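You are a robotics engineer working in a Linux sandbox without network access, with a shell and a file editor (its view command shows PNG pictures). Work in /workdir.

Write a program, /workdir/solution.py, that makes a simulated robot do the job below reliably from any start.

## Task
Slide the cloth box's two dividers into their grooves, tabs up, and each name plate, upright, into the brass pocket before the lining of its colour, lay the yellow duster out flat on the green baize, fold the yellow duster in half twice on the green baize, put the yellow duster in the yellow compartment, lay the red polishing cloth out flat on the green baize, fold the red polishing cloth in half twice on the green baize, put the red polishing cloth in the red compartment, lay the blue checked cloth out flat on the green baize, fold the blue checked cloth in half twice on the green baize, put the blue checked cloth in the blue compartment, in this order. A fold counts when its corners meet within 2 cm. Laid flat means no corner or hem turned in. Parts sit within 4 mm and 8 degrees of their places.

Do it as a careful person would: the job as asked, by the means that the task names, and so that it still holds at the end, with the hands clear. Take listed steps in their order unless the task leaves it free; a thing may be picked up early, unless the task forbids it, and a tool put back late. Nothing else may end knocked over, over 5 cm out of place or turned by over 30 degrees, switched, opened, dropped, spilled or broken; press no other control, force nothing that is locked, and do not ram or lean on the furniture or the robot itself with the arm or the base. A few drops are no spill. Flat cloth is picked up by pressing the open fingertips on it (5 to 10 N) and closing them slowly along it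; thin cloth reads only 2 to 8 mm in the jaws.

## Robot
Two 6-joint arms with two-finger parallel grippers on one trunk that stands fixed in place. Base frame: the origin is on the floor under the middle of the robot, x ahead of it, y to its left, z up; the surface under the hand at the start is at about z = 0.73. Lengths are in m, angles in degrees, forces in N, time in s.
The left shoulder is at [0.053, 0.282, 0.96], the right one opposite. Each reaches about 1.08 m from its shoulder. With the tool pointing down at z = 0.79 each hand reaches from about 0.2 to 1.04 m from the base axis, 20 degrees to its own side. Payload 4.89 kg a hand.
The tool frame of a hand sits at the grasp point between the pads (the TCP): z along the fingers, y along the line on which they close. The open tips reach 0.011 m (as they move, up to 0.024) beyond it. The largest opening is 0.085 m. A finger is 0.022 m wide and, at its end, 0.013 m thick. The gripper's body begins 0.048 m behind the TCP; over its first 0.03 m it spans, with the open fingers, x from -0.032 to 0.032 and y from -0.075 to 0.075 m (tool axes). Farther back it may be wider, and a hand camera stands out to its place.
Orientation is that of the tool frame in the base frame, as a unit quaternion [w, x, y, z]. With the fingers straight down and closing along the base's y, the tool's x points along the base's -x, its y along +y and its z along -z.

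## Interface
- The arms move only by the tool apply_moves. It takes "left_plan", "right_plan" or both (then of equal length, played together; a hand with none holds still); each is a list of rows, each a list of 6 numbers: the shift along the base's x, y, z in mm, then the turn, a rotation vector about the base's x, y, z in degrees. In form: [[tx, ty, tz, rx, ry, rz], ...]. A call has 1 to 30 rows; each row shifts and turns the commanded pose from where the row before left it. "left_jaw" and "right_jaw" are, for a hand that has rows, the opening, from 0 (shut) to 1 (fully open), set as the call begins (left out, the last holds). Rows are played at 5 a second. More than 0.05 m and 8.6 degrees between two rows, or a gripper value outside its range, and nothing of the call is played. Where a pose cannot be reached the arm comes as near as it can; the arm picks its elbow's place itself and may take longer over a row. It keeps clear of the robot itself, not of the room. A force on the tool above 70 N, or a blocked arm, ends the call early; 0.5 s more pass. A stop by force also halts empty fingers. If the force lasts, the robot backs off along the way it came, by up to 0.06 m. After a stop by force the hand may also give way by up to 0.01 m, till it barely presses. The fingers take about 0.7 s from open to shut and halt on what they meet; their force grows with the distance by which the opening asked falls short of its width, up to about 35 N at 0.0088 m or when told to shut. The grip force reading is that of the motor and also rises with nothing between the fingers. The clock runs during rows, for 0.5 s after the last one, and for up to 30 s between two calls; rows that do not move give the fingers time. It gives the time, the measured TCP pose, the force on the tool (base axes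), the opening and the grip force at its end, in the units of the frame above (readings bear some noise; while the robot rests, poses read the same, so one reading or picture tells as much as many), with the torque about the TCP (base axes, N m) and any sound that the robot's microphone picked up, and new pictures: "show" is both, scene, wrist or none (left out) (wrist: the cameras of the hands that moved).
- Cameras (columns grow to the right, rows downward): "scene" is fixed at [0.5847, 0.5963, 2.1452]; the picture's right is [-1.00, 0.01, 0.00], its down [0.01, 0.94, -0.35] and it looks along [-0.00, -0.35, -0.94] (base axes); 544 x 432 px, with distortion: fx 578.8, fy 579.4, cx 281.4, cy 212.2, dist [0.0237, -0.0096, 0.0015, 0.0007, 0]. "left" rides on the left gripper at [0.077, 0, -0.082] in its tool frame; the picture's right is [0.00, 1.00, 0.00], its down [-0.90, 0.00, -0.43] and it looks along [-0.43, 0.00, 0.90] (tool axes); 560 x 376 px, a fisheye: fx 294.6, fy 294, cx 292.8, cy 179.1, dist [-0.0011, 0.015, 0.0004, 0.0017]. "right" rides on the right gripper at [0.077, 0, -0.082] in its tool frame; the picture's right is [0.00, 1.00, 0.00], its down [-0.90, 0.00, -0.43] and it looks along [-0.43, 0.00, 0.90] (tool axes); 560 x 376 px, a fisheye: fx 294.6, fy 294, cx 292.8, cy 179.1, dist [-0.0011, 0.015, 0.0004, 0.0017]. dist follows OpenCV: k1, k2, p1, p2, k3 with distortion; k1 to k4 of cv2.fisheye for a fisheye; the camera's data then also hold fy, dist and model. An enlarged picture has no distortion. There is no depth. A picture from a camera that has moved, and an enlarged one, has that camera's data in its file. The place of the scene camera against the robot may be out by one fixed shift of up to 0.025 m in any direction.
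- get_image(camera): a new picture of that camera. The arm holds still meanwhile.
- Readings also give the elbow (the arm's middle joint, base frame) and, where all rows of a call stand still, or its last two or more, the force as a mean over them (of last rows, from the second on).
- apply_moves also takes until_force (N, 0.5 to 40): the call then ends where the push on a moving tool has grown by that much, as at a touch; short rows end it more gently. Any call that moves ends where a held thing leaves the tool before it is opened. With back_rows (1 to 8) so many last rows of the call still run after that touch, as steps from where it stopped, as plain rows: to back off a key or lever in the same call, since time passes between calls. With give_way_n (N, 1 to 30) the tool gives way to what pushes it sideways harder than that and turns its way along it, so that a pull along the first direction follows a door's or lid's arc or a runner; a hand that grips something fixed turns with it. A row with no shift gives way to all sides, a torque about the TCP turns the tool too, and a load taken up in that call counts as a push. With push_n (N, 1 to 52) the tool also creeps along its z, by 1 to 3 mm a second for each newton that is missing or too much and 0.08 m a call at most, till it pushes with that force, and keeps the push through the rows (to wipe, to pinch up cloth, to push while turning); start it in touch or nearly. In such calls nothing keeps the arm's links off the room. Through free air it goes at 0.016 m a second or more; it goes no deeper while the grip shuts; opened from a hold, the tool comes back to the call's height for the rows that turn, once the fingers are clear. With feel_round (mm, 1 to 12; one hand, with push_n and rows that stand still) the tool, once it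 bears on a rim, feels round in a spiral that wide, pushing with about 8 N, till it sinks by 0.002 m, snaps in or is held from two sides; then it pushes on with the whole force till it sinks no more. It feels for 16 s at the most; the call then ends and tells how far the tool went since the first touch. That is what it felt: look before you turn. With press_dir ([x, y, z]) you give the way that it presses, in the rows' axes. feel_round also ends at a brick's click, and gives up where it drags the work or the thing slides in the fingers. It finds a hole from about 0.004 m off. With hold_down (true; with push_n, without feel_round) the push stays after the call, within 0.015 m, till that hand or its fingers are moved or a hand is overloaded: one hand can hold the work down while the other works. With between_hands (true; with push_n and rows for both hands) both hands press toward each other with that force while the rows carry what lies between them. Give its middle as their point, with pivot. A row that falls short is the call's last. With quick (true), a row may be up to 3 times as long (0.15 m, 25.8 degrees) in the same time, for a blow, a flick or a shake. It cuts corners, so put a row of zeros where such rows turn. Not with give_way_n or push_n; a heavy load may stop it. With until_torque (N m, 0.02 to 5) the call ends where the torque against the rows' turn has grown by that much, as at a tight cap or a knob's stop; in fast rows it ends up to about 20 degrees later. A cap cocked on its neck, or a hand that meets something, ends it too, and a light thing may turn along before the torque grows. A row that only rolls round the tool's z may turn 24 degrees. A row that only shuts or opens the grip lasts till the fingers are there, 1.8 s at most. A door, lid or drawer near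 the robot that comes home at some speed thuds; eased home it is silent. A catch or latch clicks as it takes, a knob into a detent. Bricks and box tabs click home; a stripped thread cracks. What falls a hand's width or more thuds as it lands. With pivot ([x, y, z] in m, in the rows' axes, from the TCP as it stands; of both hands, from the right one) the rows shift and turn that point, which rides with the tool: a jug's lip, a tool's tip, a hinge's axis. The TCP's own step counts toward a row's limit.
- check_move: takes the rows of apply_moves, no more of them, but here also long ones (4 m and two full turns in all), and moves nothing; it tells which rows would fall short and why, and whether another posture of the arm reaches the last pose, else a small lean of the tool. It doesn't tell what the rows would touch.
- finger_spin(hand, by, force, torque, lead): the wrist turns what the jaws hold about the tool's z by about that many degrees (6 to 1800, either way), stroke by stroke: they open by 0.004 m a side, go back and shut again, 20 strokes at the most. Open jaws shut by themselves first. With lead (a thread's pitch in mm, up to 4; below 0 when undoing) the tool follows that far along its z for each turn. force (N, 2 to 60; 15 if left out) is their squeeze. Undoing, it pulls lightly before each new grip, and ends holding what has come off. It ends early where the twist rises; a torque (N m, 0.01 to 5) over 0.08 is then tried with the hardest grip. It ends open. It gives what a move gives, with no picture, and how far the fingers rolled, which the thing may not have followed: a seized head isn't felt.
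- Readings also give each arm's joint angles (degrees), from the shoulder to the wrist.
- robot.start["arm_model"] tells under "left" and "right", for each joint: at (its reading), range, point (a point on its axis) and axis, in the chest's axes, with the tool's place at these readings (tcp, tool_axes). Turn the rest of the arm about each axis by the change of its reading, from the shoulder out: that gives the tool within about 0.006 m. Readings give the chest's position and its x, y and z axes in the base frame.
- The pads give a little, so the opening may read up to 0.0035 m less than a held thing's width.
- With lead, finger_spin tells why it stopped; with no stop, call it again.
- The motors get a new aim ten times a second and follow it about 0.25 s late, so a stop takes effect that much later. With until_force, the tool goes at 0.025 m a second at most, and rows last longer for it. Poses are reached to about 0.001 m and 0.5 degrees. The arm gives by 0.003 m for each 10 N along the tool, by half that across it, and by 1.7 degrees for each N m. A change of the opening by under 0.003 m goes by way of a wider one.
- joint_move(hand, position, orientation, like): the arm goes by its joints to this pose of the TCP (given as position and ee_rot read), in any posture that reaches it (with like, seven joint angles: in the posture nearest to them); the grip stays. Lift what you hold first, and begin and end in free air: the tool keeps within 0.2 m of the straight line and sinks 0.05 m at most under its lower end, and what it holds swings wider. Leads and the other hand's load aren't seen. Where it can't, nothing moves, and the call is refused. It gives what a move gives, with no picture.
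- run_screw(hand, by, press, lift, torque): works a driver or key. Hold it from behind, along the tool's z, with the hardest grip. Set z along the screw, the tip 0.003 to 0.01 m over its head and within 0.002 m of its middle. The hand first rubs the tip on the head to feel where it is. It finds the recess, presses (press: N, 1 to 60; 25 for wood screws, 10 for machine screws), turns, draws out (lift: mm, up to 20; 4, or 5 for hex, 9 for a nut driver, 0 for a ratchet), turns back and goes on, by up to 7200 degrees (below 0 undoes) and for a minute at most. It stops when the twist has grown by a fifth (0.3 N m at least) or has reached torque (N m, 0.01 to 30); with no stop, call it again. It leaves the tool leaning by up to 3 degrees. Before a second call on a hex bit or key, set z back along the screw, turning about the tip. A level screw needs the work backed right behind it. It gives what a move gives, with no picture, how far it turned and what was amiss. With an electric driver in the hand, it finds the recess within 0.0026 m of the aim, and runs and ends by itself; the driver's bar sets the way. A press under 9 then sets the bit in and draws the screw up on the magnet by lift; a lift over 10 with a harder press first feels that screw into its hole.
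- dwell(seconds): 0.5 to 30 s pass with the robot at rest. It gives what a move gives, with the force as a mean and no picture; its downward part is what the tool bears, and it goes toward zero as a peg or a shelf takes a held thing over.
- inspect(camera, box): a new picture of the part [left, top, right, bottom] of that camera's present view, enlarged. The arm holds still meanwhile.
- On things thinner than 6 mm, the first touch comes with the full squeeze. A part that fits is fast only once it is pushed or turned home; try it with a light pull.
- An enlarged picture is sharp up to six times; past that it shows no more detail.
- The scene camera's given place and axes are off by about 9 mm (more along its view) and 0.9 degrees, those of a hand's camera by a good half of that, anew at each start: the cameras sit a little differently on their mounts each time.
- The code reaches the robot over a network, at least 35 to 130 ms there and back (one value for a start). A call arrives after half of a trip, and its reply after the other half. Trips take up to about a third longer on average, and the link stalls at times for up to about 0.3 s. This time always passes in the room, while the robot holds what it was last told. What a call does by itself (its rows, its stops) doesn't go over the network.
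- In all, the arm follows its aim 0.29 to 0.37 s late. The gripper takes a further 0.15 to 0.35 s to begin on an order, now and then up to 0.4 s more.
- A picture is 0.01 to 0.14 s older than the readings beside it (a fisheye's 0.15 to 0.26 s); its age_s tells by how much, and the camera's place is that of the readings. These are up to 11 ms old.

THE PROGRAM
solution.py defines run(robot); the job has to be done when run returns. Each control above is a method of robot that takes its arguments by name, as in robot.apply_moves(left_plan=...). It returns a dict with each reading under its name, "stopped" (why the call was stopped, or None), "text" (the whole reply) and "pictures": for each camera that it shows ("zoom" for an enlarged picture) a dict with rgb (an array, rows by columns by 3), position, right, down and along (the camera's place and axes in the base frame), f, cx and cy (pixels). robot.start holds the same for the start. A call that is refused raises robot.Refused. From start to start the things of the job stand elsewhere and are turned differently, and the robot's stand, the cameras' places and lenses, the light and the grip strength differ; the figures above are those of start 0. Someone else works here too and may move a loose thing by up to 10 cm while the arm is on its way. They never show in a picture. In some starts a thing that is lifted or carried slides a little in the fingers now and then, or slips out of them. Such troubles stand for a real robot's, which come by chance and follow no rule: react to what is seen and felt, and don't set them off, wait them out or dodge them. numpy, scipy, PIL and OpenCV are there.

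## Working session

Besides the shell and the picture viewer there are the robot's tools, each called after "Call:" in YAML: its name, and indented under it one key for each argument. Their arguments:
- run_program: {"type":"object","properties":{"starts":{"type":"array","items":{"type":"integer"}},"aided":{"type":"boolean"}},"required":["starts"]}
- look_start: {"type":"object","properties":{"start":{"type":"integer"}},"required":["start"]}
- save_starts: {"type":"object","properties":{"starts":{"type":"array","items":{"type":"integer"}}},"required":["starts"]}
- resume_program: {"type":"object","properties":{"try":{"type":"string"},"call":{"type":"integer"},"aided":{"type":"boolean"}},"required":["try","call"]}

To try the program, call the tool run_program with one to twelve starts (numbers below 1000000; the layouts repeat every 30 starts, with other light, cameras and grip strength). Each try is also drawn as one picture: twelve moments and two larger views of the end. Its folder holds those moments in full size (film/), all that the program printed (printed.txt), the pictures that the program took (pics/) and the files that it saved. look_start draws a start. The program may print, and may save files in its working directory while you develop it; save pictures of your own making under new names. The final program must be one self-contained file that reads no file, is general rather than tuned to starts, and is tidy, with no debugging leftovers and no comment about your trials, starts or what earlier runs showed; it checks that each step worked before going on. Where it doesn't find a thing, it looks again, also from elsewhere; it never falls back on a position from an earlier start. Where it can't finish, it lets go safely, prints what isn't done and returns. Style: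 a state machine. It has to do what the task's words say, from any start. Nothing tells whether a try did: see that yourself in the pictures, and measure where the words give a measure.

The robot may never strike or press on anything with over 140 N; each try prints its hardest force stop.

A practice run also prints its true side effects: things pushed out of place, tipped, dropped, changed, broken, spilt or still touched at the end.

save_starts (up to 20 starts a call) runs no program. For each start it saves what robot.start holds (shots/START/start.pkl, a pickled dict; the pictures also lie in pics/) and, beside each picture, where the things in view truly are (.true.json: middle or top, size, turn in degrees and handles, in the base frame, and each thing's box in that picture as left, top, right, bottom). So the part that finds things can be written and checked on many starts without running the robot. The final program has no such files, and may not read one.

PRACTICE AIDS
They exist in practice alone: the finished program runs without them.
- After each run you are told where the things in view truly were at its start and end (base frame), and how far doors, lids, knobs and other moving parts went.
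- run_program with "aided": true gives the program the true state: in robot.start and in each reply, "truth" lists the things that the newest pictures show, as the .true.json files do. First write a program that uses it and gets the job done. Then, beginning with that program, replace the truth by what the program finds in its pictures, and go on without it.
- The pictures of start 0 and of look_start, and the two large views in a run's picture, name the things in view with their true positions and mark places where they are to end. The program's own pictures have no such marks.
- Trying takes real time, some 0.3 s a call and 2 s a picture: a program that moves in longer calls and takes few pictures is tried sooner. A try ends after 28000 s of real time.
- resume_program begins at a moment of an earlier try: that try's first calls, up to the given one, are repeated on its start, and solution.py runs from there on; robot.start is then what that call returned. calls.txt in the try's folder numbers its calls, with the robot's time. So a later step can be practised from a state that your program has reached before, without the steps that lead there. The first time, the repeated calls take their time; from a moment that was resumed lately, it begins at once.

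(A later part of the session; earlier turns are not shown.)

```bash
cd /workdir && cat src/d_things.py
```

```text
# ---------------------------------------------------------------- the box, the blocks and the parts

COLOURS = ("yellow", "red", "blue")
LININGS = {"red": -0.176, "yellow": 0.0, "blue": 0.176}
RIM = 0.05
FLOOR = 0.006


def solid(x, y, half_x, half_y, height):
    return Pose([x, y, height / 2]), np.array([half_x, half_y, height / 2])


def ring(half_x, half_y, z, middle=(0.0, 0.0), spacing=0.02):
    """Points round a rectangle."""
    return np.vstack([np.linspace(a, b, int(np.linalg.norm(b - a) / spacing) + 1, endpoint=False)
                      for a, b in sides(rectangle(half_x, half_y, z, middle))])


def any_of(*colours):
    return lambda rgb: np.any([coloured(rgb, colour) for colour in colours], axis=0)


def none_of(*colours):
    return lambda rgb: ~any_of(*colours)(rgb)


def bounding(colour):
    """An edge test for the outline of something of one colour."""
    return lambda a, b: coloured(a, colour) & ~coloured(b, colour)


class Holder:
    """A loose thing that stands on the table and holds parts."""

    name, marks, edges, solids = "", (), (), ()

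    def __init__(self, body, table):
        self.body, self.table = body, table
        self.place = None
        self.parts = {}

    def put(self, place):
        self.place = place
        self.body.obstacles[self.name] = [(place * pose, half) for pose, half in self.solids]
        for part, seat in self.parts.items():
            self.body.obstacles[part.name] = [(place * seat * pose, half) for pose, half in part.solids]

    def fit(self, views):
        """Refine its place from these views; tells whether they show it there."""
        fit = fit_edges(views, self.edges, lambda n: self.place.nudged([n[0], n[1], 0, 0, 0, n[2]]),
                        [6, 6, 3], (0.008, 0.003, 0.001))
        ways = np.array([unit(edge.b - edge.a) for edge in self.edges])
        good = (min(fit.found @ np.abs(ways[:, :2])) > 10 and fit.found.sum() > 0.3 * fit.expected.sum()
                and agreement(views, self.marks, fit.place) > 0.5)
        dbg("fit", self.name, good, fit.numbers, fit.found @ np.abs(ways[:, :2]), round(fit.found.sum() / fit.expected.sum(), 2), round(agreement(views, self.marks, fit.place), 2), off_truth(self.name, fit.place))  #DBG
        if good:
            self.put(fit.place)
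        return good

    def spot(self, views):
        """Search the table for it in these views; tells whether it was found."""
        low, high = self.table.bounds
        own = [self.name] + [part.name for part in self.parts]
        place, share = search(views, self.marks, low + 0.03, high - 0.03, self.table.level,
                              lambda plan: self.table.free(plan, 0.025, own))
        dbg("search", self.name, round(share, 2), place.p, place.yaw, off_truth(self.name, place))  #DBG
        if share > 0.5:
            self.put(place)
        return share > 0.5 and self.fit(views)

    def locate(self, hand=None):
        """Look at it from near; if it is not there, search the table and look again."""
        for ahead in (0.0, 0.15, -0.06, None):
            if self.place:
                views = self.table.close_views(self.place.p + 0.02 * UP, *self.viewing, hand)
                if self.fit(views):
                    return views
            if ahead is not None:
                self.spot(self.table.overview(ahead))
        raise Trouble(f"the {self.name} was not found")


class Box(Holder):
    """The cloth box: x runs from its red to its blue end, and the pockets are on its -y side."""

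    name = "cloth box"
    viewing = (0.29, 0.2)
    marks = [(any_of(colour), ring(0.064, 0.068, FLOOR, (x, 0), 0.03)) for colour, x in LININGS.items()] + [
        (any_of("pale", *COLOURS), np.vstack([ring(0.04, 0.04, FLOOR, (x, 0), 0.06) for x in LININGS.values()])),
        (any_of("mahogany"), ring(0.265, 0.0915, RIM, spacing=0.04))]
    edges = silhouette(0.269, 0.0955, 0, RIM, between("mahogany", "pale")) + [
        Edge(a, b, between("pale", colour)) for colour, x in LININGS.items()
        for a, b in sides(rectangle(0.0535, 0.0573, FLOOR, (x, 0)))]
    solids = [solid(0, 0, 0.269, 0.0955, FLOOR)] + [
        *(solid(0, y, 0.269, 0.004, RIM) for y in (-0.0915, 0.0915)),
        *(solid(x, 0, 0.004, 0.0955, RIM) for x in (-0.265, 0.265)),
        *(solid(x, -0.1025, 0.0435, 0.007, 0.026) for x in LININGS.values())]
    grooves = [Pose.flat(x, 0, FLOOR, 90) for x in (-0.088, 0.088)]
    pockets = {colour: Pose([x, -0.1025, 0.007]) for colour, x in LININGS.items()}


class Block(Holder):
    """An oak block with slots along its x, in which parts stand at first."""

    viewing = (0.28, 0.14)

    def __init__(self, body, table, name, half, slots):
        super().__init__(body, table)
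        self.name, self.slots = name, slots
        self.marks = [(any_of("oak"), ring(*np.array(half) - 0.006, 0.02)),
                      (none_of("oak"), ring(*np.array(half) + 0.01, 0.015))]
        self.edges = silhouette(*half, 0, 0.02, bounding("oak"))
        self.solids = [solid(0, 0, *half, 0.02)]


class PlateBlock(Block):
    def __init__(self, body, table):
        super().__init__(body, table, "plate block", (0.045, 0.07), [Pose([0, y, 0.004]) for y in (-0.048, 0, 0.048)])
        self.marks += [(any_of("oak", *COLOURS), np.vstack([slot(ring(0.03, 0, 0.04)) for slot in self.slots]))]

    def stock(self, views, parts):
        """Work out in which slots these plates stand."""
        shares = {part: [part.shown(views, self.place * slot) for slot in self.slots] for part in parts}
        dbg("stock", {p.name: np.round(v, 2) for p, v in shares.items()})  #DBG
        self.parts = {part: self.slots[np.argmax(found)] for part, found in shares.items() if max(found) > 0.5}
        self.put(self.place)


class SlottedBlock(Block):
    def __init__(self, body, table):
        super().__init__(body, table, "slotted block", (0.1, 0.04), [Pose([0, y, 0.005]) for y in (-0.022, 0.022)])

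    def stock(self, views, parts):
        self.parts = self.parts or dict(zip(parts, self.slots))
        self.put(self.place)


class Part:
    """A flat part; its origin is the middle of its foot, x runs along it and y through it."""

    def __init__(self, name, colour, length, thickness, heights, tab, entry, drop):
        """heights are those of its ends and of its middle, and tab is the length of its top.

        entry is the depth of its seat, and drop how much of that it may slide down by itself.
        """
        self.name, self.colour, self.entry, self.drop = name, colour, entry, drop
        self.length, self.thickness, self.height = length, thickness, heights[1]
        self.edges = silhouette(length / 2, thickness / 2, 0, heights[0], before_baize)
        self.solids = [solid(0, 0, length / 2, thickness / 2, heights[0]), solid(0, 0, tab / 2, thickness / 2, heights[1])]
        self.corners = np.vstack([rectangle(length / 2, thickness / 2, z) for z in (0, self.height)])
        self.top = np.array([(x, 0, self.height - z) for x in np.linspace(-0.024, 0.024, 13) for z in (0.003, 0.006, 0.009)])

    def shown(self, views, place):
        """How well the views show its top at a place."""
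        return agreement(views, [(any_of(self.colour), self.top)], place)


def before_baize(a, b):
    return ~coloured(a, "green") & coloured(b, "green")


def divider(name):
    return Part(name, "oak", 0.174, 0.006, (0.044, 0.066), 0.07, RIM - FLOOR, 0.0)


def plate(colour):
    return Part(colour + " name plate", colour, 0.07, 0.004, (0.064, 0.064), 0.07, 0.019, 0.01)


# ---------------------------------------------------------------- fitting a part

HALF_TURN = Pose.flat(0, 0, 0, 180)
CARRY = 0.095

Grasp = namedtuple("Grasp", "hand tool width seat")


class Fitter:
    """Takes one part from where it stands, and slides it into its seat in the box."""

    def __init__(self, body, table, box, part):
        self.body, self.table, self.box, self.part = body, table, box, part
        self.hand = self.tool = self.width = self.seat = None

    def holds(self):
        """Ways to hold the part by its top, as (cost, the tool's pose in the part's frame, width), the best first."""
        part, found = self.part, []
        for yaw, lean, depth in product((0, 180, 90, -90), range(-48, 49, 6), (0.032, 0.028, 0.018)):
            width = part.length if yaw % 180 else part.thickness
            r = pointing(yaw, lean, yaw)
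            if width < WIDEST - 0.01:
                tips = at(r[:2, 2] * depth * 0.4, part.height - depth)
                found.append((abs(lean) + 40 * bool(yaw % 180) - 500 * depth, tips_at(tips, r, width), width))
        return sorted(found, key=lambda entry: entry[0])

    def gape(self, width):
        return min(width + 0.018, WIDEST)

    def has_room(self, pose, width):
        return min(self.body.room(pose, opening, [self.part.name]) for opening in (width, self.gape(width))) > 0.0025

    def fits_at(self, hand, place, tool, width):
        """Whether a hand can hold the part at a place and over it, and open there."""
        pose = place * tool
        return all(self.body.reaches(hand, pose.shifted(lift * UP)) for lift in (0, CARRY)) and self.has_room(pose, width)

    def choose(self, place, seats):
        """The least awkward grasp that serves both where the part stands and in one of these seats."""
        options = []
        for hand, seat in product(HANDS, [seat * flip for seat in seats for flip in (Pose([0, 0, 0]), HALF_TURN)]):
            arm, places = self.body.arms[hand], ((self.box.place * seat).shifted(self.part.drop * UP), place)
            for cost, tool, width in self.holds():
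                if len(options) and cost > min(options)[0]:
                    break
                if all(self.fits_at(hand, where, tool, width) for where in places) and self.showing(hand, tool):
                    for pose in (where * tool for where in places):
                        cost += abs(arm.yaw(pose) - arm.heading(pose)) / 15 + 2 * hypot(*pose.p - arm.base)
                    options.append((cost, len(options), Grasp(hand, tool, width, seat)))
        if not options:
            raise Trouble(f"no hand can take the {self.part.name} to its place")
        dbg("grasp", min(options)[0], min(options)[2].hand, min(options)[2].width, swing_and_twist((place * min(options)[2].tool).r), min(options)[2].tool.p)  #DBG
        return min(options)[2]

    def showing(self, hand, tool):
        """Poses of both hands in which one holds the part low over the baize, and the other looks at it."""
        other, side = OTHER[hand], SIDE[OTHER[hand]]
        for aside, yaw in product((0.05, -0.02, -0.09), (0, 25, -25)):
            place = Pose.flat(*self.table.at(-0.02, aside * side, 0.045), yaw - swing_and_twist(tool.r)[1])
            r = pointing(0, 25, -90 * side)
            eye = place([0, 0, 0.03]) + [-0.06, 0.23 * side, 0.18]
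            poses = {hand: place * tool, other: Pose(eye - r @ CAMERA, r)}
            if all(self.body.reaches(*entry) for entry in poses.items()) and self.body.clearance(poses) > 0.015:
                return poses
        return None

    def still_held(self):
        if abs(self.body.opening(self.hand) - self.width + 0.001) > 0.003:
            raise Trouble(f"the {self.part.name} is not in the hand")

    def take(self, holder, grasp):
        body, place = self.body, holder.place * holder.parts[self.part]
        self.hand, self.tool, self.width, self.seat = grasp
        hand, pose = self.hand, place * self.tool
        self.table.send({OTHER[hand]: None, hand: pose.shifted(CARRY * UP)}, jaws={hand: self.gape(self.width)}, rest=2)
        holder.fit([body.look(hand)])
        dbg_shot("over")  #DBG
        pose = holder.place * holder.parts[self.part] * self.tool
        body.travel({hand: [pose.shifted(0.045 * UP)]}, step=0.03, rest=1)
        if not body.follow({hand: [pose]}, step=0.005, until_force=5):
            raise Trouble(f"the hand met something on its way down to the {self.part.name}")
        body.stay([hand], 1, jaw=0)
        self.still_held()
        body.shift({hand: 0.025 * UP}, step=0.008)
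        body.travel({hand: [pose.shifted(CARRY * UP)]}, step=0.03)

    def gauge(self):
        """Show the part to the other hand's camera, to learn how it sits in the fingers."""
        body, hand, other = self.body, self.hand, OTHER[self.hand]
        poses = self.showing(hand, self.tool)
        body.travel({hand: [poses[hand].shifted((CARRY - 0.045) * UP), poses[hand]]}, step=0.04)
        self.table.send({other: poses[other]}, jaws={other: WIDEST}, rest=2)
        self.still_held()
        held, inside = body.pose(hand), self.tool.inverse()
        view = body.zoom(other, (held * inside)(self.part.corners), 0.025)
        eye = view.pose
        fit = fit_edges([view], self.part.edges, lambda n: held.nudged([n[0], 0, n[1], 0, n[2], 0]) * inside,
                        [5, 5, 5, 2], (0.016, 0.005, 0.0015), lambda n, _: eye.nudged([0, 0, n[3], 0, 0, 0]))
        dbg("gauge", fit.numbers, fit.found[fit.expected > 0], fit.expected[fit.expected > 0], off_truth(self.part.name, fit.place))  #DBG
        dbg_shot("gauge")  #DBG
        if fit.found.sum() < 0.4 * fit.expected.sum():
            raise Trouble(f"the {self.part.name} was not made out in the hand")
        self.tool = fit.place.inverse() * held

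    def over_seat(self, lift):
        return (self.box.place * self.seat).shifted(lift * UP).nudged(_S.get("six", np.zeros(6))) * self.tool  #DBG
        return (self.box.place * self.seat).shifted(lift * UP) * self.tool

    def entered(self):
        return self.body.pose(self.hand).p[2] < self.over_seat(self.part.entry - 0.006).p[2]

    def approach(self):
        """Carry the part over its seat, and make sure that the box is still there."""
        body, hand = self.body, self.hand
        self.table.send({OTHER[hand]: None})
        body.travel({hand: [body.pose(hand).shifted((CARRY - 0.045) * UP), self.over_seat(CARRY)]}, step=0.04, rest=2)
        if not self.box.fit([body.look(hand)]):
            self.box.locate(hand)
            self.table.send({hand: self.over_seat(CARRY)})
        dbg_shot("hover")  #DBG
        self.still_held()

    def insert(self):
        """Lower the part into its seat, feeling round for the way in if it catches; tells whether it went in."""
        body, hand, part = self.body, self.hand, self.part
        mouth = part.entry + 0.005
        body.travel({hand: [self.over_seat(mouth + 0.015), self.over_seat(mouth)]}, step=0.02, rest=2)
        body.settle({hand: self.over_seat(mouth)})
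        lowest = next((lift for lift in np.arange(-0.003, part.drop, 0.001) if self.has_room(self.over_seat(lift), self.width)), part.drop)
        spy("mouth", hand)  #DBG
        body.shift({hand: (lowest - mouth) * UP}, step=0.004, until_force=5)
        dbg("lowered", part.name, lowest, body.pose(hand).p - self.over_seat(0).p)  #DBG
        if not self.entered():
            body.stay([hand], 2, push_n=8, feel_round=4, press_dir=[0, 0, -1])
            dbg("felt", part.name, body.pose(hand).p - self.over_seat(0).p, body.readings["text"][-300:])  #DBG
        self.still_held()
        return self.entered()

    def press_home(self):
        """Let go of the part, and press on its top; tells whether that is as low as it should be."""
        body, hand = self.body, self.hand
        body.stay([hand], 1, jaw=self.gape(self.width))
        top = tips_at((self.box.place * self.seat)([0, 0, self.part.height]), self.over_seat(0).r, 0)
        top = top.shifted(at(top.r[:, 0], 0) * np.clip(top.r[2, 0] * 0.04, -0.008, 0.008))
        body.shift({hand: 0.05 * UP}, step=0.025)
        body.travel({hand: [top.shifted(0.03 * UP)]}, jaws={hand: 0}, rest=2)
        body.travel({hand: [top.shifted(0.014 * UP)]}, step=0.02)
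        felt = not body.shift({hand: -0.02 * UP}, step=0.004, until_force=6)
        height = body.pose(hand).p[2] - top.p[2]
        dbg("pressed", self.part.name, felt, height, body.force(hand))  #DBG
        body.shift({hand: 0.04 * UP})
        return felt and abs(height) < 0.003
```

```bash
cd /workdir && cat src/e_outline.py src/f_pair.py
```

```text
# ---------------------------------------------------------------- a cloth's outline

Corner = namedtuple("Corner", "tip legs angle blunt")


class Outline:
    """The outline of the cloth of one colour on the table, counter-clockwise."""

    def __init__(self, views, colour, plan, allowed=None):
        seen = np.array([view.sees(plan.points) for view in views])
        colours = np.array([view.colours(plan.points) for view in views])
        cloth = np.array([morph(coloured(c, colour), cv2.MORPH_CLOSE, 7 if colour == "blue" else 3) for c in colours])
        mask = np.all(cloth | ~seen, axis=0) & seen.any(axis=0)
        if allowed is not None:
            mask &= allowed
        self.plan = plan
        self.mask = biggest_patch(morph(mask, cv2.MORPH_OPEN, 3))
        self.picture = (colours * seen[..., None]).sum(0) / np.maximum(seen.sum(0), 1)[..., None]  #DBG
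        contours, _ = cv2.findContours(self.mask.astype(np.uint8), cv2.RETR_EXTERNAL, cv2.CHAIN_APPROX_NONE)
        if not contours:
            raise Trouble(f"nothing {colour} was seen where it was looked for")
        self.points = plan.place(contours[0][:, 0])
        x, y = self.points.T
        area = np.sum(x * np.roll(y, -1) - y * np.roll(x, -1)) / 2
        self.points, self.area = self.points[::1 if area > 0 else -1], abs(area)
        self.mask = plan.region(self.points)
        rows, columns = np.nonzero(self.mask)
        self.middle = plan.place([columns.mean(), rows.mean()])
        unseen = ~seen.any(axis=0)
        unseen[[0, -1]] = unseen[:, [0, -1]] = True
        self.cut_off = np.sum(morph(unseen, cv2.MORPH_DILATE, 5) & self.mask) * plan.cell > 0.03
        self.corners = self.find_corners() if self.area > 0.002 else []

    def covers(self, points):
        return sample(self.mask.astype(np.float32), self.plan.pixel(points)) > 0.5

    def gap(self, point):
        return np.linalg.norm(self.points - point, axis=1).min()

    def leg(self, index, sense):
        """The straight stretch that leaves the outline's point: a point of it, its way and its length."""
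        run = np.roll(self.points, -index, axis=0)
        run = np.vstack([run[:1], run[:0:-1]]) if sense < 0 else run
        first = int(0.008 / self.plan.cell)
        last = first + 4
        while last < len(run) // 2:
            chord = run[last] - run[first]
            if np.abs((run[first:last] - run[first]) @ across(unit(chord))).max() > 0.002 + 0.02 * np.linalg.norm(chord):
                break
            last += 2
        part = run[first:min(last - 3, first + int(0.07 / self.plan.cell))]
        way = np.linalg.svd(part - part.mean(0))[2][0]
        return part.mean(0), way * np.sign(way @ (run[last] - run[0])), np.linalg.norm(run[last - 2] - run[0])

    def find_corners(self):
        """The outline's convex bends, each with the two straight legs that meet in it."""
        arm = int(0.02 / self.plan.cell)
        before = self.points - np.roll(self.points, arm, axis=0)
        after = np.roll(self.points, -arm, axis=0) - self.points
        bend = np.degrees(np.arctan2(before[:, 0] * after[:, 1] - before[:, 1] * after[:, 0], np.sum(before * after, 1)))
        corners = []
        while bend.max() > 40:
            index = int(np.argmax(bend))
            bend[np.arange(index - arm, index + arm + 1) % len(bend)] = 0
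            (p, u, a), (q, v, b) = self.leg(index, 1), self.leg(index, -1)
            angle = np.degrees(np.arccos(np.clip(u @ v, -1, 1)))
            tip = p + u * ((q - p) @ across(v)) / (u @ across(v)) if 50 < angle < 130 else self.points[index]
            corners.append(Corner(tip, ((u, a), (v, b)), angle, self.gap(tip)))
        return corners

    def frame(self):
        """The corners of the smallest rectangle round it: near right, far right, far left, near left."""
        box = cv2.boxPoints(cv2.minAreaRect((self.points * 1000).astype(np.float32))).astype(float) / 1000
        return np.array(sorted(box, key=lambda p: heading(p - box.mean(0))))

    def corner_near(self, point, within=0.035):
        near = [corner for corner in self.corners if np.linalg.norm(corner.tip - point) < within]
        return min(near, key=lambda corner: np.linalg.norm(corner.tip - point), default=None)

    def quadrilateral(self):
        """Its four outermost points, in the order of frame."""
        frame = self.frame()
        return np.array([self.points[np.argmax(self.points @ unit(p - frame.mean(0)))] for p in frame])

    def ends(self):
        """The middles of its two short sides, if it is oblong."""
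        a, b, c, _ = frame = self.frame()
        return self.edge_middles(unit(max(b - a, c - b, key=np.linalg.norm)), frame.mean(0))

    def edge_middles(self, way, middle):
        """Where a line through middle enters and leaves it, moved sideways to the middle of those edges."""
        found = []
        for out in (-way, way):
            along, aside = (self.points - middle) @ out, (self.points - middle) @ across(way)
            depth = np.median(along[(along > 0) & (np.abs(aside) < 0.02)])
            band = aside[(along > depth - 0.045) & (along < depth - 0.02)]
            found.append(middle + out * depth + across(way) * (np.percentile(band, 15) + np.percentile(band, 85)) / 2)
        return found

    def straying(self, polygon):
        """How far the outline gets from a polygon."""
        contour = (polygon * 1000).astype(np.float32)
        return max(abs(cv2.pointPolygonTest(contour, tuple(p), True)) for p in self.points[::3] * 1000) / 1000
# ---------------------------------------------------------------- both hands on a cloth

LEANS = sorted(product(range(-30, 50, 10), repeat=2), key=lambda leans: leans[0] ** 2 + leans[1] ** 2)
LOOSE = 0.018
PINCH = 0.044


class Stand(namedtuple("Stand", "x y height angle span tilt", defaults=[0.0])):
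    """A place of the two hands side by side, their fingers closing across the line between them.

    x, y is the middle between the fingertips, height their height over the table, angle the
    heading from the right to the left, and tilt how far the fingers point to the pair's front.
    """

    @staticmethod
    def on(left, right, height=0.0):
        return Stand(*(left + right)[:2] / 2, height, 90 + wrap(heading(left - right) - 90),
                     np.linalg.norm((left - right)[:2]))

    @property
    def middle(self):
        return np.array([self.x, self.y])

    @property
    def front(self):
        return toward(self.angle - 90)

    def point(self, hand):
        return self.middle + toward(self.angle) * SIDE[hand] * self.span / 2

    def moved(self, by=(0.0, 0.0), **changes):
        return self._replace(x=self.x + by[0], y=self.y + by[1], **changes)

    def toward(self, other, share):
        return Stand(*(np.array(self) + share * (np.array(other) - self)))


class Pair:
    """The two hands working together on the table."""

    def __init__(self, body, table):
        self.body, self.table = body, table
        self.leans = None

    def present(self):
        left, right = (self.body.pose(hand)([0, 0, tip_reach(0)]) for hand in HANDS)
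        return Stand.on(left, right, (left[2] + right[2]) / 2 - self.table.level)

    def hand_at(self, hand, stand, lean, opening):
        """A hand's pose at a stand, leaning so far outward; off the table it tilts as need be."""
        inward = stand.angle - (180 if hand == "left" else 0)
        point = at(stand.point(hand), self.table.level + stand.height)
        for more in (0,) if stand.height < 0.002 else (0, 12, -12, 24, -24, 36, -36):
            r = turn(at(-toward(stand.angle), 0) * (stand.tilt + more)) @ pointing(inward, lean, inward)
            pose = tips_at(point, r, opening)
            if self.body.reaches(hand, pose) and (stand.height > 0.1 or self.body.room(pose, opening) > 0.004):
                return pose
        return None

    def unbroken(self, hand, poses):
        """Whether the wrist can go from each of these poses to the next without turning the long way round."""
        return np.all(np.abs(np.diff([self.body.arms[hand].yaw(pose) for pose in poses])) < 150)

    def plan(self, stands, openings, leans=None):
        """The least leans with which both hands can take these stands, and their poses there; or None."""
        known = {}

        def path(hand, lean):
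            if (hand, lean) not in known:
                poses = list(takewhile(bool, (self.hand_at(hand, s, lean, w) for s, w in zip(stands, openings))))
                known[hand, lean] = poses if len(poses) == len(stands) and self.unbroken(hand, poses) else None
            return known[hand, lean]

        for left, right in ([leans] if leans else []) + LEANS:
            if path("left", left) and path("right", right):
                paths = {"left": path("left", left), "right": path("right", right)}
                if all(self.body.clearance(dict(zip(HANDS, poses))) > 0.003 for poses in zip(*paths.values())):
                    return (left, right), paths
        return None

    def route(self, stands, opening=0.0, start=None, leans=None):
        """The leans and paths that take the hands from start through these stands, or None."""
        marks = []
        for last, stand in zip([start or self.present(), *stands], stands):
            count = int(abs(stand.angle - last.angle) // 30) + 1
            marks += [last.toward(stand, (k + 1) / count) for k in range(count)]
        planned = self.plan(marks, [opening] * len(marks), leans)
        if planned:
            return planned
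        paths = {hand: [] for hand in HANDS}
        for mark in marks:
            planned = self.plan([mark], [opening], leans if mark.height < 0.07 else None)
            if planned is None:
                return None
            for hand in HANDS:
                paths[hand] += planned[1][hand]
        return (planned[0], paths) if all(self.unbroken(hand, paths[hand]) for hand in HANDS) else None

    def prepare(self, stand, onward):
        """Choose leans for a pinch at a stand; tells whether the hands can get there and go on from it."""
        planned = abs(stand.angle - 90) < 125 and self.plan([stand, stand], [PINCH, 0])
        route = planned and self.route([stand.moved(height=0.09), stand, *onward], leans=planned[0])
        if route and self.body.passable(route[1]):
            self.leans = planned[0]
            return True
        return False

    def move(self, stands, opening=0.0, brisk=False, **how):
        """Go through stands, keeping the present leans where that can be done."""
        route = self.route(stands, opening, leans=self.leans)
        if route is None:
            raise Trouble("the two hands cannot go that way together")
        self.leans, paths = route
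        (self.body.hurry if brisk else self.body.travel)(paths, **how)

    def to_lookout(self):
        """Bring the empty hands over the baize, each camera over its half."""
        here, there = self.present(), Stand(*self.table.middle, 0.27, 90, 0.19)
        wide = {hand: WIDEST for hand in HANDS}
        route = here.span < 0.4 and self.route([here.moved(height=max(here.height, 0.11)), there])
        if route and self.body.passable(route[1]):
            self.body.hurry(route[1], jaws=wide, rest=2)
        else:
            self.table.send({hand: path[0] for hand, path in self.plan([there], [0])[1].items()}, jaws=wide, rest=2)
        self.leans = None

    def pinch(self, stand, inward=None):
        """Pinch at a stand. Given the way into the cloth, the inner fingers pin it and the outer ones scoop."""
        leans = self.leans
        self.move([stand.moved(height=0.09)], PINCH, brisk=True, jaws={hand: PINCH for hand in HANDS}, rest=1)
        self.leans = leans
        self.move([stand.moved(height=0.02), stand.moved(height=0.0005)], PINCH, step=0.025)
        if inward is None:
            self.body.pinch(HANDS)
        else:
            self.body.press(HANDS)
            self.body.sweep({hand: -inward for hand in HANDS}, PINCH, 0)
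        if not all(self.body.loaded(hand) for hand in HANDS):
            raise Trouble("the cloth was not caught by both hands")

    def stretch(self):
        """Draw the hands apart until the cloth is taut; gives the span at which it is barely so."""
        if self.body.shift({hand: [0, 0.1 * SIDE[hand], 0] for hand in HANDS}, step=0.005, until_force=2):
            raise Trouble("the cloth did not come taut between the hands")
        return self.present().span - 0.006

    def let_go(self, stand, way):
        """Ease the fingers open, and draw them off so that what they held falls that way."""
        self.body.stay(HANDS, 1, jaw=LOOSE)
        offs = [stand.moved(way * far, height=stand.height + 0.025) for far in (0.03, 0.02, 0.01, 0.0)]
        self.move([next((off for off in offs if self.plan([off], [LOOSE])), offs[-1])], LOOSE, step=0.013)

    def iron(self, stand, way):
        """Pin the cloth with the rear fingers just behind a stand, and stroke the front ones out over its hem."""
        start = stand.moved(-0.014 * way, tilt=0.0)
        self.move([start.moved(height=0.035)], jaws={hand: 0 for hand in HANDS}, rest=1)
        self.move([start.moved(height=0.0005)], step=0.015)
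        self.body.press(HANDS)
        self.body.sweep({hand: way for hand in HANDS}, 0, 0.034)
        self.body.shift({hand: 0.04 * UP for hand in HANDS})


# ---------------------------------------------------------------- one hand on a cloth

BITE = 0.032


class Single:
    """One hand working on the table, its fingers closing along a given way."""

    def __init__(self, body, table, hand, way, quarter):
        """quarter is the hand's yaw counted from the way: 90 or -90."""
        self.body, self.table, self.hand = body, table, hand
        self.way, self.quarter = way, quarter

    def tips(self, point, height, lean=0.0, opening=0.0):
        """The pose with the fingertips over a point, pointing along the way by lean; None if it cannot be taken."""
        for roll in (0, 10, -10, 20, -20, 30, -30):
            r = turn(at(self.way, 0) * roll) @ pointing(heading(self.way) + self.quarter, lean, heading(self.way))
            pose = tips_at(at(point, self.table.level + height), r, opening)
            if self.body.reaches(self.hand, pose) and self.body.room(pose, opening) > 0.003:
                return pose
        return None

    def awkwardness(self, poses):
        """How far the poses lean and turn the wrist; infinite if they cannot be taken one after the other."""
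        if not all(poses):
            return np.inf
        arm = self.body.arms[self.hand]
        yaws = np.array([arm.yaw(pose) - arm.heading(pose) for pose in poses])
        if np.any(np.abs(np.diff(yaws)) > 170):
            return np.inf
        return np.mean([abs(pose.r[2, 0]) for pose in poses]) * 200 + np.abs(yaws).max() / 10

    def over_edge(self, edge):
        """The poses that bring the open fingers down on an edge that the way leads into."""
        return [self.tips(edge + self.way * (BITE - PINCH / 2), height, 3, PINCH) for height in (0.1, 0.025, 0.001)]

    def scoop(self, edge):
        """Pin the cloth with the inner finger, and scoop all layers of its edge up against it with the outer one."""
        body, hand = self.body, self.hand
        above, *down = self.over_edge(edge)
        self.table.send({OTHER[hand]: None, hand: above}, jaws={hand: PINCH}, rest=1)
        body.travel({hand: down}, step=0.025)
        body.press([hand])
        body.sweep({hand: -self.way}, PINCH, 0)
        if not body.loaded(hand):
            raise Trouble("the cloth's edge was not caught")

    def let_go(self, way):
        self.body.stay([self.hand], 1, jaw=0.022)
        self.body.shift({self.hand: at(way * 0.033, 0.022)}, step=0.013)

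    def stroke(self, point):
        """Pin the cloth at a point with one finger, and stroke along the way with the other."""
        body, hand = self.body, self.hand
        above, down = (self.tips(point, height) for height in (0.035, 0.001))
        if above and down:
            body.travel({hand: [above]}, jaws={hand: 0}, rest=1)
            body.travel({hand: [down]}, step=0.015)
            body.press([hand])
            body.sweep({hand: self.way}, 0, 0.048)
            body.shift({hand: 0.04 * UP})
```

```bash
cd /workdir && cat src/g_cloth.py exp/cm.py exp/e17.py exp/e18.py
```

```text
# ---------------------------------------------------------------- a cloth

SIDE_LENGTH = 0.272
HEM_INSET = 0.008
END_INSET = 0.016
HEM_BEYOND_TIPS = 0.031

Hold = namedtuple("Hold", "kind a b inward")


def squareness(corner):
    """How much a bend of the outline looks like one of the cloth's own corners, from 0 to 1."""
    shortest = min(length for _, length in corner.legs)
    return float(np.exp(-((corner.angle - 92) / 20) ** 2 - (corner.blunt / 0.015) ** 2) * min(1, shortest / 0.05))


def on_hem(kind, a, b, inward):
    """The hold of a hem by its two ends."""
    way = unit(b - a)
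    inward = across(way) * np.sign(across(way) @ inward)
    return Hold(kind, a + END_INSET * way + HEM_INSET * inward, b - END_INSET * way + HEM_INSET * inward, inward)


def holds(outline, rng):
    """Ways to take hold of a cloth that is not yet flat, each with how promising it is."""
    for p, q in combinations(outline.corners, 2):
        way, length = unit(q.tip - p.tip), np.linalg.norm(q.tip - p.tip)
        (u, _), (p_in, _) = sorted(p.legs, key=lambda leg: -leg[0] @ way)
        (v, _), (q_in, _) = sorted(q.legs, key=lambda leg: leg[0] @ way)
        straight = min(u @ way, -v @ way) > np.cos(np.radians(18)) and p_in @ q_in > 0
        score = min(squareness(p), squareness(q)) * np.exp(-((length - SIDE_LENGTH + 0.004) / 0.018) ** 2)
        if straight and score > 0.15:
            hold = on_hem("hem", p.tip, q.tip, p_in + q_in)
            yield 3 + score + 0.3 * hold.inward[0] + rng.uniform(0, 0.15), hold
    for p, q in sides(outline.quadrilateral()) if outline.area > 0.045 else ():
        ends = [outline.corner_near(point, 0.02) for point in (p, q)]
        score = sum(squareness(end) for end in ends if end) / 2 + rng.uniform(0, 0.3)
        if 0.21 < np.linalg.norm(q - p) < 0.3:
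            yield 1.3 + score, on_hem("side", p, q, outline.middle - p)
    for corner in outline.corners:
        for (u, run), (v, other) in (corner.legs, corner.legs[::-1]):
            if run > 0.12 and squareness(corner) > 0.1:
                score = squareness(corner) * rng.uniform(0.3, 0.6) + 6 * min(run, 0.22) + 4 * min(other, 0.15) - 0.6
                yield score, on_hem("leg", corner.tip, corner.tip + u * min(run, rng.uniform(0.2, 0.25)), v)
    for angle in rng.uniform(0, 180, 6):
        reach = outline.points @ toward(angle)
        a, b = (p + 0.018 * unit(outline.middle - p) for p in outline.points[[np.argmin(reach), np.argmax(reach)]])
        yield 0.65 + np.linalg.norm(a - b), Hold("span", a, b, None)


class Cloth:
    """One cloth, and the moves that lay it out and fold it."""

    def __init__(self, colour, body, table):
        self.colour, self.body, self.table = colour, body, table
        self.pair = Pair(body, table)
        self.rng = np.random.default_rng(0)
        self.tried = []
        self.missed = False

    def outline(self, views, low, high, height=0.002):
        plan = Plan(low, high, self.table.level + height, 0.001)
        return Outline(views, self.colour, plan, self.table.free(plan))

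    def look(self, height=0.002):
        """The cloth's outline on the baize, from both hands."""
        self.pair.to_lookout()
        middle = self.table.middle
        return self.outline([self.body.look(hand) for hand in HANDS], middle - (0.2, 0.25), middle + (0.2, 0.25), height)

    def ends(self, outline):
        """Places to pinch a heap at, as (point, way into it); those farthest from its middle tend to come first."""
        picks = {int(np.argmax(outline.points @ toward(angle))) for angle in range(0, 360, 20)}
        ends = sorted(outline.points[list(picks)],
                      key=lambda p: -np.linalg.norm(p - outline.middle) * self.rng.uniform(0.85, 1.15))
        return [(p + 0.022 * unit(outline.middle - p), unit(outline.middle - p)) for p in ends] + [
            (outline.middle, toward(angle)) for angle in (0, 90)]

    def catch(self, outline):
        """Pinch a heap by an end with one hand; gives the hand."""
        body, table = self.body, self.table
        for point, inward in self.ends(outline):
            options = []
            for hand, quarter in product(HANDS, (90, -90)):
                single = Single(body, table, hand, inward, quarter)
                poses = [single.tips(point, height, 2, PINCH) for height in (0.1, 0.018, 0.0)]
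                options.append((single.awkwardness(poses) - 60 * SIDE[hand] * (point[1] - table.middle[1] / 2), hand, poses))
            cost, hand, poses = min(options, key=lambda option: option[0])
            if cost == np.inf:
                continue
            dbg_outline("heap", outline, [point])  #DBG
            table.send({OTHER[hand]: None, hand: poses[0]}, jaws={hand: PINCH})
            body.travel({hand: poses[1:2]}, step=0.03)
            body.shift({hand: -0.025 * UP}, step=0.005, until_force=4)
            body.press([hand])
            body.sweep({hand: -inward}, PINCH, 0)
            body.shift({hand: 0.06 * UP})
            if not body.loaded(hand):
                raise Trouble("the heap was not caught")
            return hand
        raise Trouble("there is no room to take hold of the heap")

    def trail(self, hand):
        """Let the cloth hang from one hand, and trail it across the baize."""
        body, table, side = self.body, self.table, SIDE[hand]
        here = body.pose(hand)
        marks = [table.at(-0.02, 0.19 * side, 0.39), table.at(-0.02, 0.17 * side, 0.3),
                 table.at(-0.02, -0.08 * side, 0.07), table.at(-0.02, -0.15 * side, 0.04)]
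        path = [body.stance(hand, at(here.p, table.level + 0.39), body.arms[hand].yaw(here))]
        body.travel({hand: path + [body.stance(hand, mark) for mark in marks]})
        body.stay([hand], 1, jaw=0.02)
        body.shift({hand: [0, -0.03 * side, 0]})
        body.shift({hand: 0.08 * UP})

    def hanging(self, stand):
        slack = max(stand.span - 0.02, 0.09)
        return [stand.moved(height=0.06, span=slack), stand.moved(height=0.2, span=slack),
                Stand(self.table.middle[0] - 0.11, self.table.middle[1], 0.29, 90, slack)]

    def spread(self, outline):
        """Make one attempt to lay the cloth flat, by the most promising hold that the hands can take."""
        def promise(entry):
            score, hold = entry
            return score - (0.8 if outline.area < 0.06 else 0.1) * self.tried[-3:].count(hold.kind) ** 2 / 2

        for _, hold in sorted(holds(outline, self.rng), key=promise, reverse=True) if outline.area > 0.016 else ():
            for stand in sorted((Stand.on(hold.a, hold.b), Stand.on(hold.b, hold.a)), key=lambda s: abs(s.angle - 90)):
                if self.missed and hold.inward is not None:
                    stand = stand._replace(tilt=3 * np.sign(hold.inward @ stand.front))
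                if self.pair.prepare(stand, self.hanging(stand)):
                    dbg_outline(self.colour, outline, [hold.a, hold.b], hold.kind)  #DBG
                    dbg("hold", hold.kind, np.array(stand), self.missed)  #DBG
                    self.tried.append(hold.kind)
                    return self.lay(hold, stand)
        self.tried.append("heap")
        return self.trail(self.catch(outline))

    def lay(self, hold, stand):
        """Pinch at a stand, let the cloth hang taut between the hands, and trail it down on the baize."""
        pair, (x, y) = self.pair, self.table.middle
        scooping, self.missed = self.missed, True
        pair.pinch(stand, hold.inward if scooping else None)
        *lift, hang = self.hanging(stand)
        pair.move(lift, step=0.05)
        self.missed = False
        pair.leans = None
        pair.move([hang], step=0.05)
        span = pair.stretch()
        dbg("taut", stand.span, span)  #DBG
        whole_hem = hold.kind in ("hem", "side", "leg") and 0.21 < span < 0.26
        end = Stand(x + (0.106 if whole_hem else 0.09), y, 0.01, 90, span)
        while not pair.plan([end, end.moved((0.03, 0), height=0.035)], [LOOSE] * 2, pair.leans) and end.x > x:
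            end = end.moved((-0.004, 0))
        back = self.table.near - 0.02 if whole_hem else x - 0.155
        pair.move([end._replace(x=back, height=0.28), end._replace(x=back, height=0.235),
                   end.moved((-0.065, 0), height=0.04), end], step=0.04)
        pair.let_go(end, toward(0))
        if whole_hem:
            pair.iron(end, toward(0))

    def fold_once(self, corners, first):
        """Take a hem by its ends, and turn it over onto the opposite one."""
        pair = self.pair
        near_right, far_right, far_left, near_left = corners
        hems = [(far_left, far_right), (near_left, near_right)][::first]
        for hem, opposite in (hems, hems[::-1]):
            hold = on_hem("hem", *hem, opposite[0] - hem[0])
            goal = on_hem("hem", *opposite, -hold.inward)
            stand, way = Stand.on(hold.a, hold.b), -goal.inward
            end = Stand.on(goal.a, goal.b).moved(-way * (HEM_BEYOND_TIPS - HEM_INSET), height=0.01, span=stand.span)
            arc = [stand.toward(end, share).moved(height=height)
                   for share, height in ((0.2, 0.04), (0.47, 0.085), (0.72, 0.07), (0.93, 0.025))] + [end]
            if pair.prepare(stand, arc):
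                dbg("fold one", way, np.array(stand), np.array(end), pair.leans)  #DBG
                pair.pinch(stand)
                pair.move(arc, step=0.025, rest=1)
                pair.let_go(end, way)
                spy("released1")  #DBG
                return pair.iron(end, way)
        raise Trouble("the first fold is out of the hands' reach")

    def fold_twice(self, strip, lean):
        """Take one end of the strip by its middle, and turn it over onto the other end."""
        ends = strip.ends()
        options = []
        for (near, far), hand, quarter, more in product((ends, ends[::-1]), HANDS, (90, -90), (0, 15, 35)):
            single = Single(self.body, self.table, hand, unit(far - near), quarter)
            start, end = near + single.way * BITE, far - single.way * BITE
            tip = min(lean + more, 0)
            arc = [single.tips(start + share * (end - start), height, tip * part) for share, height, part in (
                (0.07, 0.03, 0), (0.26, 0.07, 0), (0.5, 0.085, 0.5), (0.79, 0.06, 1), (0.96, 0.02, 1), (1, 0.006, 1))]
            cost = single.awkwardness(single.over_edge(near) + arc) + more - 3 * SIDE[hand] * single.way[1]
            options.append((cost, single, near, end, arc, tip))
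        cost, single, near, end, arc, tip = min(options, key=lambda option: option[0])
        if cost == np.inf:
            raise Trouble("the second fold is out of the hands' reach")
        dbg("fold two", single.hand, single.way, single.quarter, tip, cost)  #DBG
        single.scoop(near)
        self.body.travel({single.hand: arc}, step=0.025, rest=1)
        spy("held2", single.hand)  #DBG
        single.let_go(single.way)
        spy("released2", single.hand)  #DBG
        single.stroke(end - 0.018 * single.way)
        return single, end
def truth_of(colour):
    for t in _S.get('truth') or []:
        if t['name'].startswith(colour) and ('cloth' in t['name'] or 'duster' in t['name']): return t
def corners_of(colour):
    t=truth_of(colour); return None if t is None else np.array(t['corners'])
def true_obstacles(body,table):
    from lay import truth
    T=truth(start_number()%30); c=np.array(T['yellow compartment']['top']); box=Pose.flat(c[0],c[1],table.level,T['cloth box']['yaw'])
    B=lambda P,x,y,hx,hy,h:(P*Pose([x,y,0]),np.array([hx,hy,h]))
    O=body.obstacles
    O['box']=[B(box,0,0,0.269,0.0955,0.05)]+[B(box,x,-0.1,0.0435,0.0095,0.026) for x in (-0.176,0,0.176)]+[B(box,x,-0.0965,0.035,0.008,0.07) for x in (-0.176,0,0.176)]
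    for k in ('slotted block','plate block'):
        if k in T:
            t=T[k]; O[k]=[B(Pose.flat(*t['centre'][:2],table.level,t['yaw']),0,0,t['size'][0]/2,t['size'][1]/2,0.07)]
    return box,T
def find(cloth):
    body,table,colour=cloth.body,cloth.table,cloth.colour
    h='right' if colour=='blue' else 'left'
    c=table.at(*{'yellow':(-0.04,0.36),'red':(0.23,0.36),'blue':(0,-0.28)}[colour]); views=[]
    for k,d in enumerate((0.07,-0.07)):
        table.send({OTHER[h]:None,h:body.viewpoint(h,c,0.36,0,14).shifted([0,d,0])},rest=2,jaws={h:WIDEST}); views.append(body.look(h))
    plan=Plan(c[:2]-0.18,c[:2]+0.18,table.level+0.008,0.001)
    ok=table.free(plan)
    if colour=='yellow': ok&=plan.points[...,0]<table.middle[0]+0.13
    return Outline(views,colour,plan,ok)
def state(o,colour,name):
    q=o.quadrilateral(); sd=np.array([np.linalg.norm(a-b) for a,b in sides(q)]); cs=[o.corner_near(p,0.02) for p in q]; C=corners_of(colour)
    dbg(name,colour,'area',round(o.area,4),'sides',sd,'stray',round(o.straying(q),4),[c and (round(c.angle),round(c.blunt*1000)) for c in cs],None if C is None else C.tolist())
    return q,sd,cs
def flat(o,colour):
    q,sd,cs=state(o,colour,'state')
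    return sd.min()>0.258 and o.straying(q)<0.012 and o.area>0.0705
def recover(cloth):
    body,table,pair=cloth.body,cloth.table,cloth.pair
    held=[h for h in HANDS if 0.0006<body.opening(h)<0.012 and body.pose(h).p[2]>table.level+0.08]
    free=[h for h in HANDS if h not in held[:1]]
    body.stay(free,1,jaw=0.03); body.shift({h:0.07*UP for h in free})
    if held:
        table.send({free[0]:None}); cloth.trail(held[0])
def fetch(cloth):
    for n in range(4):
        try: cloth.trail(cloth.catch(find(cloth))); return
        except Trouble as e: dbg('trouble',e); recover(cloth)
def flatten(cloth,tries=12,o=None):
    colour=cloth.colour; cloth.tried=[]
    for n in range(tries):
        try:
            o=o or cloth.look()
            if flat(o,colour):
                dbg_outline(colour,o,[],'flat'); dbg('FLAT after',n,cloth.tried); return o
            cloth.spread(o)
        except Trouble as e:
            dbg('trouble',e)
            try: recover(cloth)
            except Trouble as e: dbg('trouble in recovery',e)
        o=None
    raise Trouble('not flat')
def zoom_view(body,h,pts):
    pose=body.pose(h); v=View(h,body.robot.start['pictures'][h]); p0=Pose(body.robot.start[h+'_position'],pointing()); v.pose=pose*(p0.inverse()*v.given)
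    px=v.project(pts); lo=np.clip(px.min(0)-8,0,[558,374]); hi=np.clip(px.max(0)+8,lo+2,[559,375])
    return body.look(h,[*lo,*hi])
def report(cloth,name,o=None):
    C=corners_of(cloth.colour); 
    if C is None: dbg('RES',name,None); return
    d=[round(float(np.linalg.norm(a-b))*1000) for a,b in combinations(C,2)]
    dbg('RES',name,sorted(d),np.round((C-cloth.table.at(0,0))*1000).astype(int).tolist())
def snap(cloth,name):
    body,table=cloth.body,cloth.table; o=cloth.look(0.004); state(o,cloth.colour,name); report(cloth,name); C=corners_of(cloth.colour)
    f=o.frame(); vs=[zoom_view(body,h,np.array([at(p+0.012*unit(p-f.mean(0)),table.level) for p in f])) for h in HANDS]
    half=np.array([0.085,0.155 if name=='strip' else 0.085]); plan=Plan(f.mean(0)-half,f.mean(0)+half,table.level+0.004,0.0006); ims=[]
    for v in vs:
        im=np.ascontiguousarray(v.colours(plan.points))
        for c in C if C is not None else (): cv2.circle(im,tuple(int(x) for x in plan.pixel(c)),2,(255,0,255),-1)
        ims.append(im)
    n=ims[0].shape[1]//2
    dbg_image(name,(np.hstack([ims[1][:,:n],ims[0][:,n:]]) if name=='strip' else ims[int(f.mean(0)[1]<table.middle[1])])[::-1,::-1])
    return o
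def run(robot):
    body,table=setup(robot); box,T=true_obstacles(body,table); S=start_number(); I=[0,1,2,3,4,5,6,7,8,9,19,26].index(S)
    cloth=Cloth(('yellow','red','blue')[I%3],body,table); cloth.rng=np.random.default_rng(S*3+500)
    def watcher(name,h):
        v=body.look(h); report(cloth,name)
        if name=='held2': dbg_image(name,v.rgb[60:330,120:470])
    _S['spy']=watcher
    fetch(cloth); o=None
    for k in range(4):
        if body.readings['t']>400: break
        try:
            o=flatten(cloth,12,o)
            cloth.fold_once(o.quadrilateral(),(1,-1)[(I+k)%2]); o=snap(cloth,'strip')
            single,end=cloth.fold_twice(o,(-35,0)[(I//2+k)%2]); o=snap(cloth,'packet')
            above=single.tips(end,0.1); table.send({OTHER[single.hand]:None,single.hand:above})
            for s in (1,-1): single.stroke(end-0.018*single.way+0.04*s*across(single.way))
            o=snap(cloth,'packet3')
        except Trouble as e:
            dbg('FAILED',e); o=None; recover(cloth)
def run(robot):
    body,table=setup(robot); S=start_number()
    box,sb,pb=Box(body,table),SlottedBlock(body,table),PlateBlock(body,table)
    views=table.overview()
    for th in (box,sb,pb): th.spot(views)
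    box.locate()
    D=[divider('divider 1'),divider('divider 2')]; P=[plate(c) for c in COLOURS]
    def watcher(name,h):
        if name=='mouth':
            v=body.look(h); dbg_image(name,v.rgb)
    _S['spy']=watcher
    OFF=[(2,0),(-2,0),(0,3.5),(0,-3.5),(0,0)] if S in (0,3,9) else [(0,0)]*5
    for k,part in enumerate(D+P):
        b,left=(sb,D[k:]) if k<2 else (pb,P[k-2:])
        try:
            b.stock(b.locate(),left); dbg_shot('block')
            f=Fitter(body,table,box,part); place=b.place*b.parts[part]
            g=f.choose(place,[box.grooves[k]] if k<2 else [box.pockets[part.colour]])
            f.take(b,g); del b.parts[part]
            for n in range(2):
                _S['six']=np.array([*(OFF[k] if n==0 else (0,0)),0,0,0,0.])
                f.gauge(); f.approach()
                if f.insert():
                    _S['six']=np.zeros(6)
                    ok=f.press_home(); dbg('SEATED',part.name,n,ok); box.parts[part]=f.seat; box.put(box.place); break
                dbg_image('blocked',body.look(f.hand).rgb)
                body.shift({f.hand:0.04*UP},step=0.01)
            else:
                dbg('FAILED to seat'); body.travel({f.hand:[(place.shifted(CARRY*UP))*f.tool,place.shifted(0.02*UP)*f.tool]}); body.shift({f.hand:-0.02*UP},step=0.004,until_force=5); body.stay([f.hand],1,jaw=0.03); body.shift({f.hand:0.06*UP})
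        except (Trouble,KeyError) as e:
            dbg('TROUBLE',part.name,e); dbg_image('trouble',body.look('scene').rgb)
            body.stay(HANDS,1,jaw=0.085); body.shift({h:0.05*UP for h in HANDS})
    for v in box.locate(): dbg_image('end',v.rgb)
    dbg('END',_S['T'])
```

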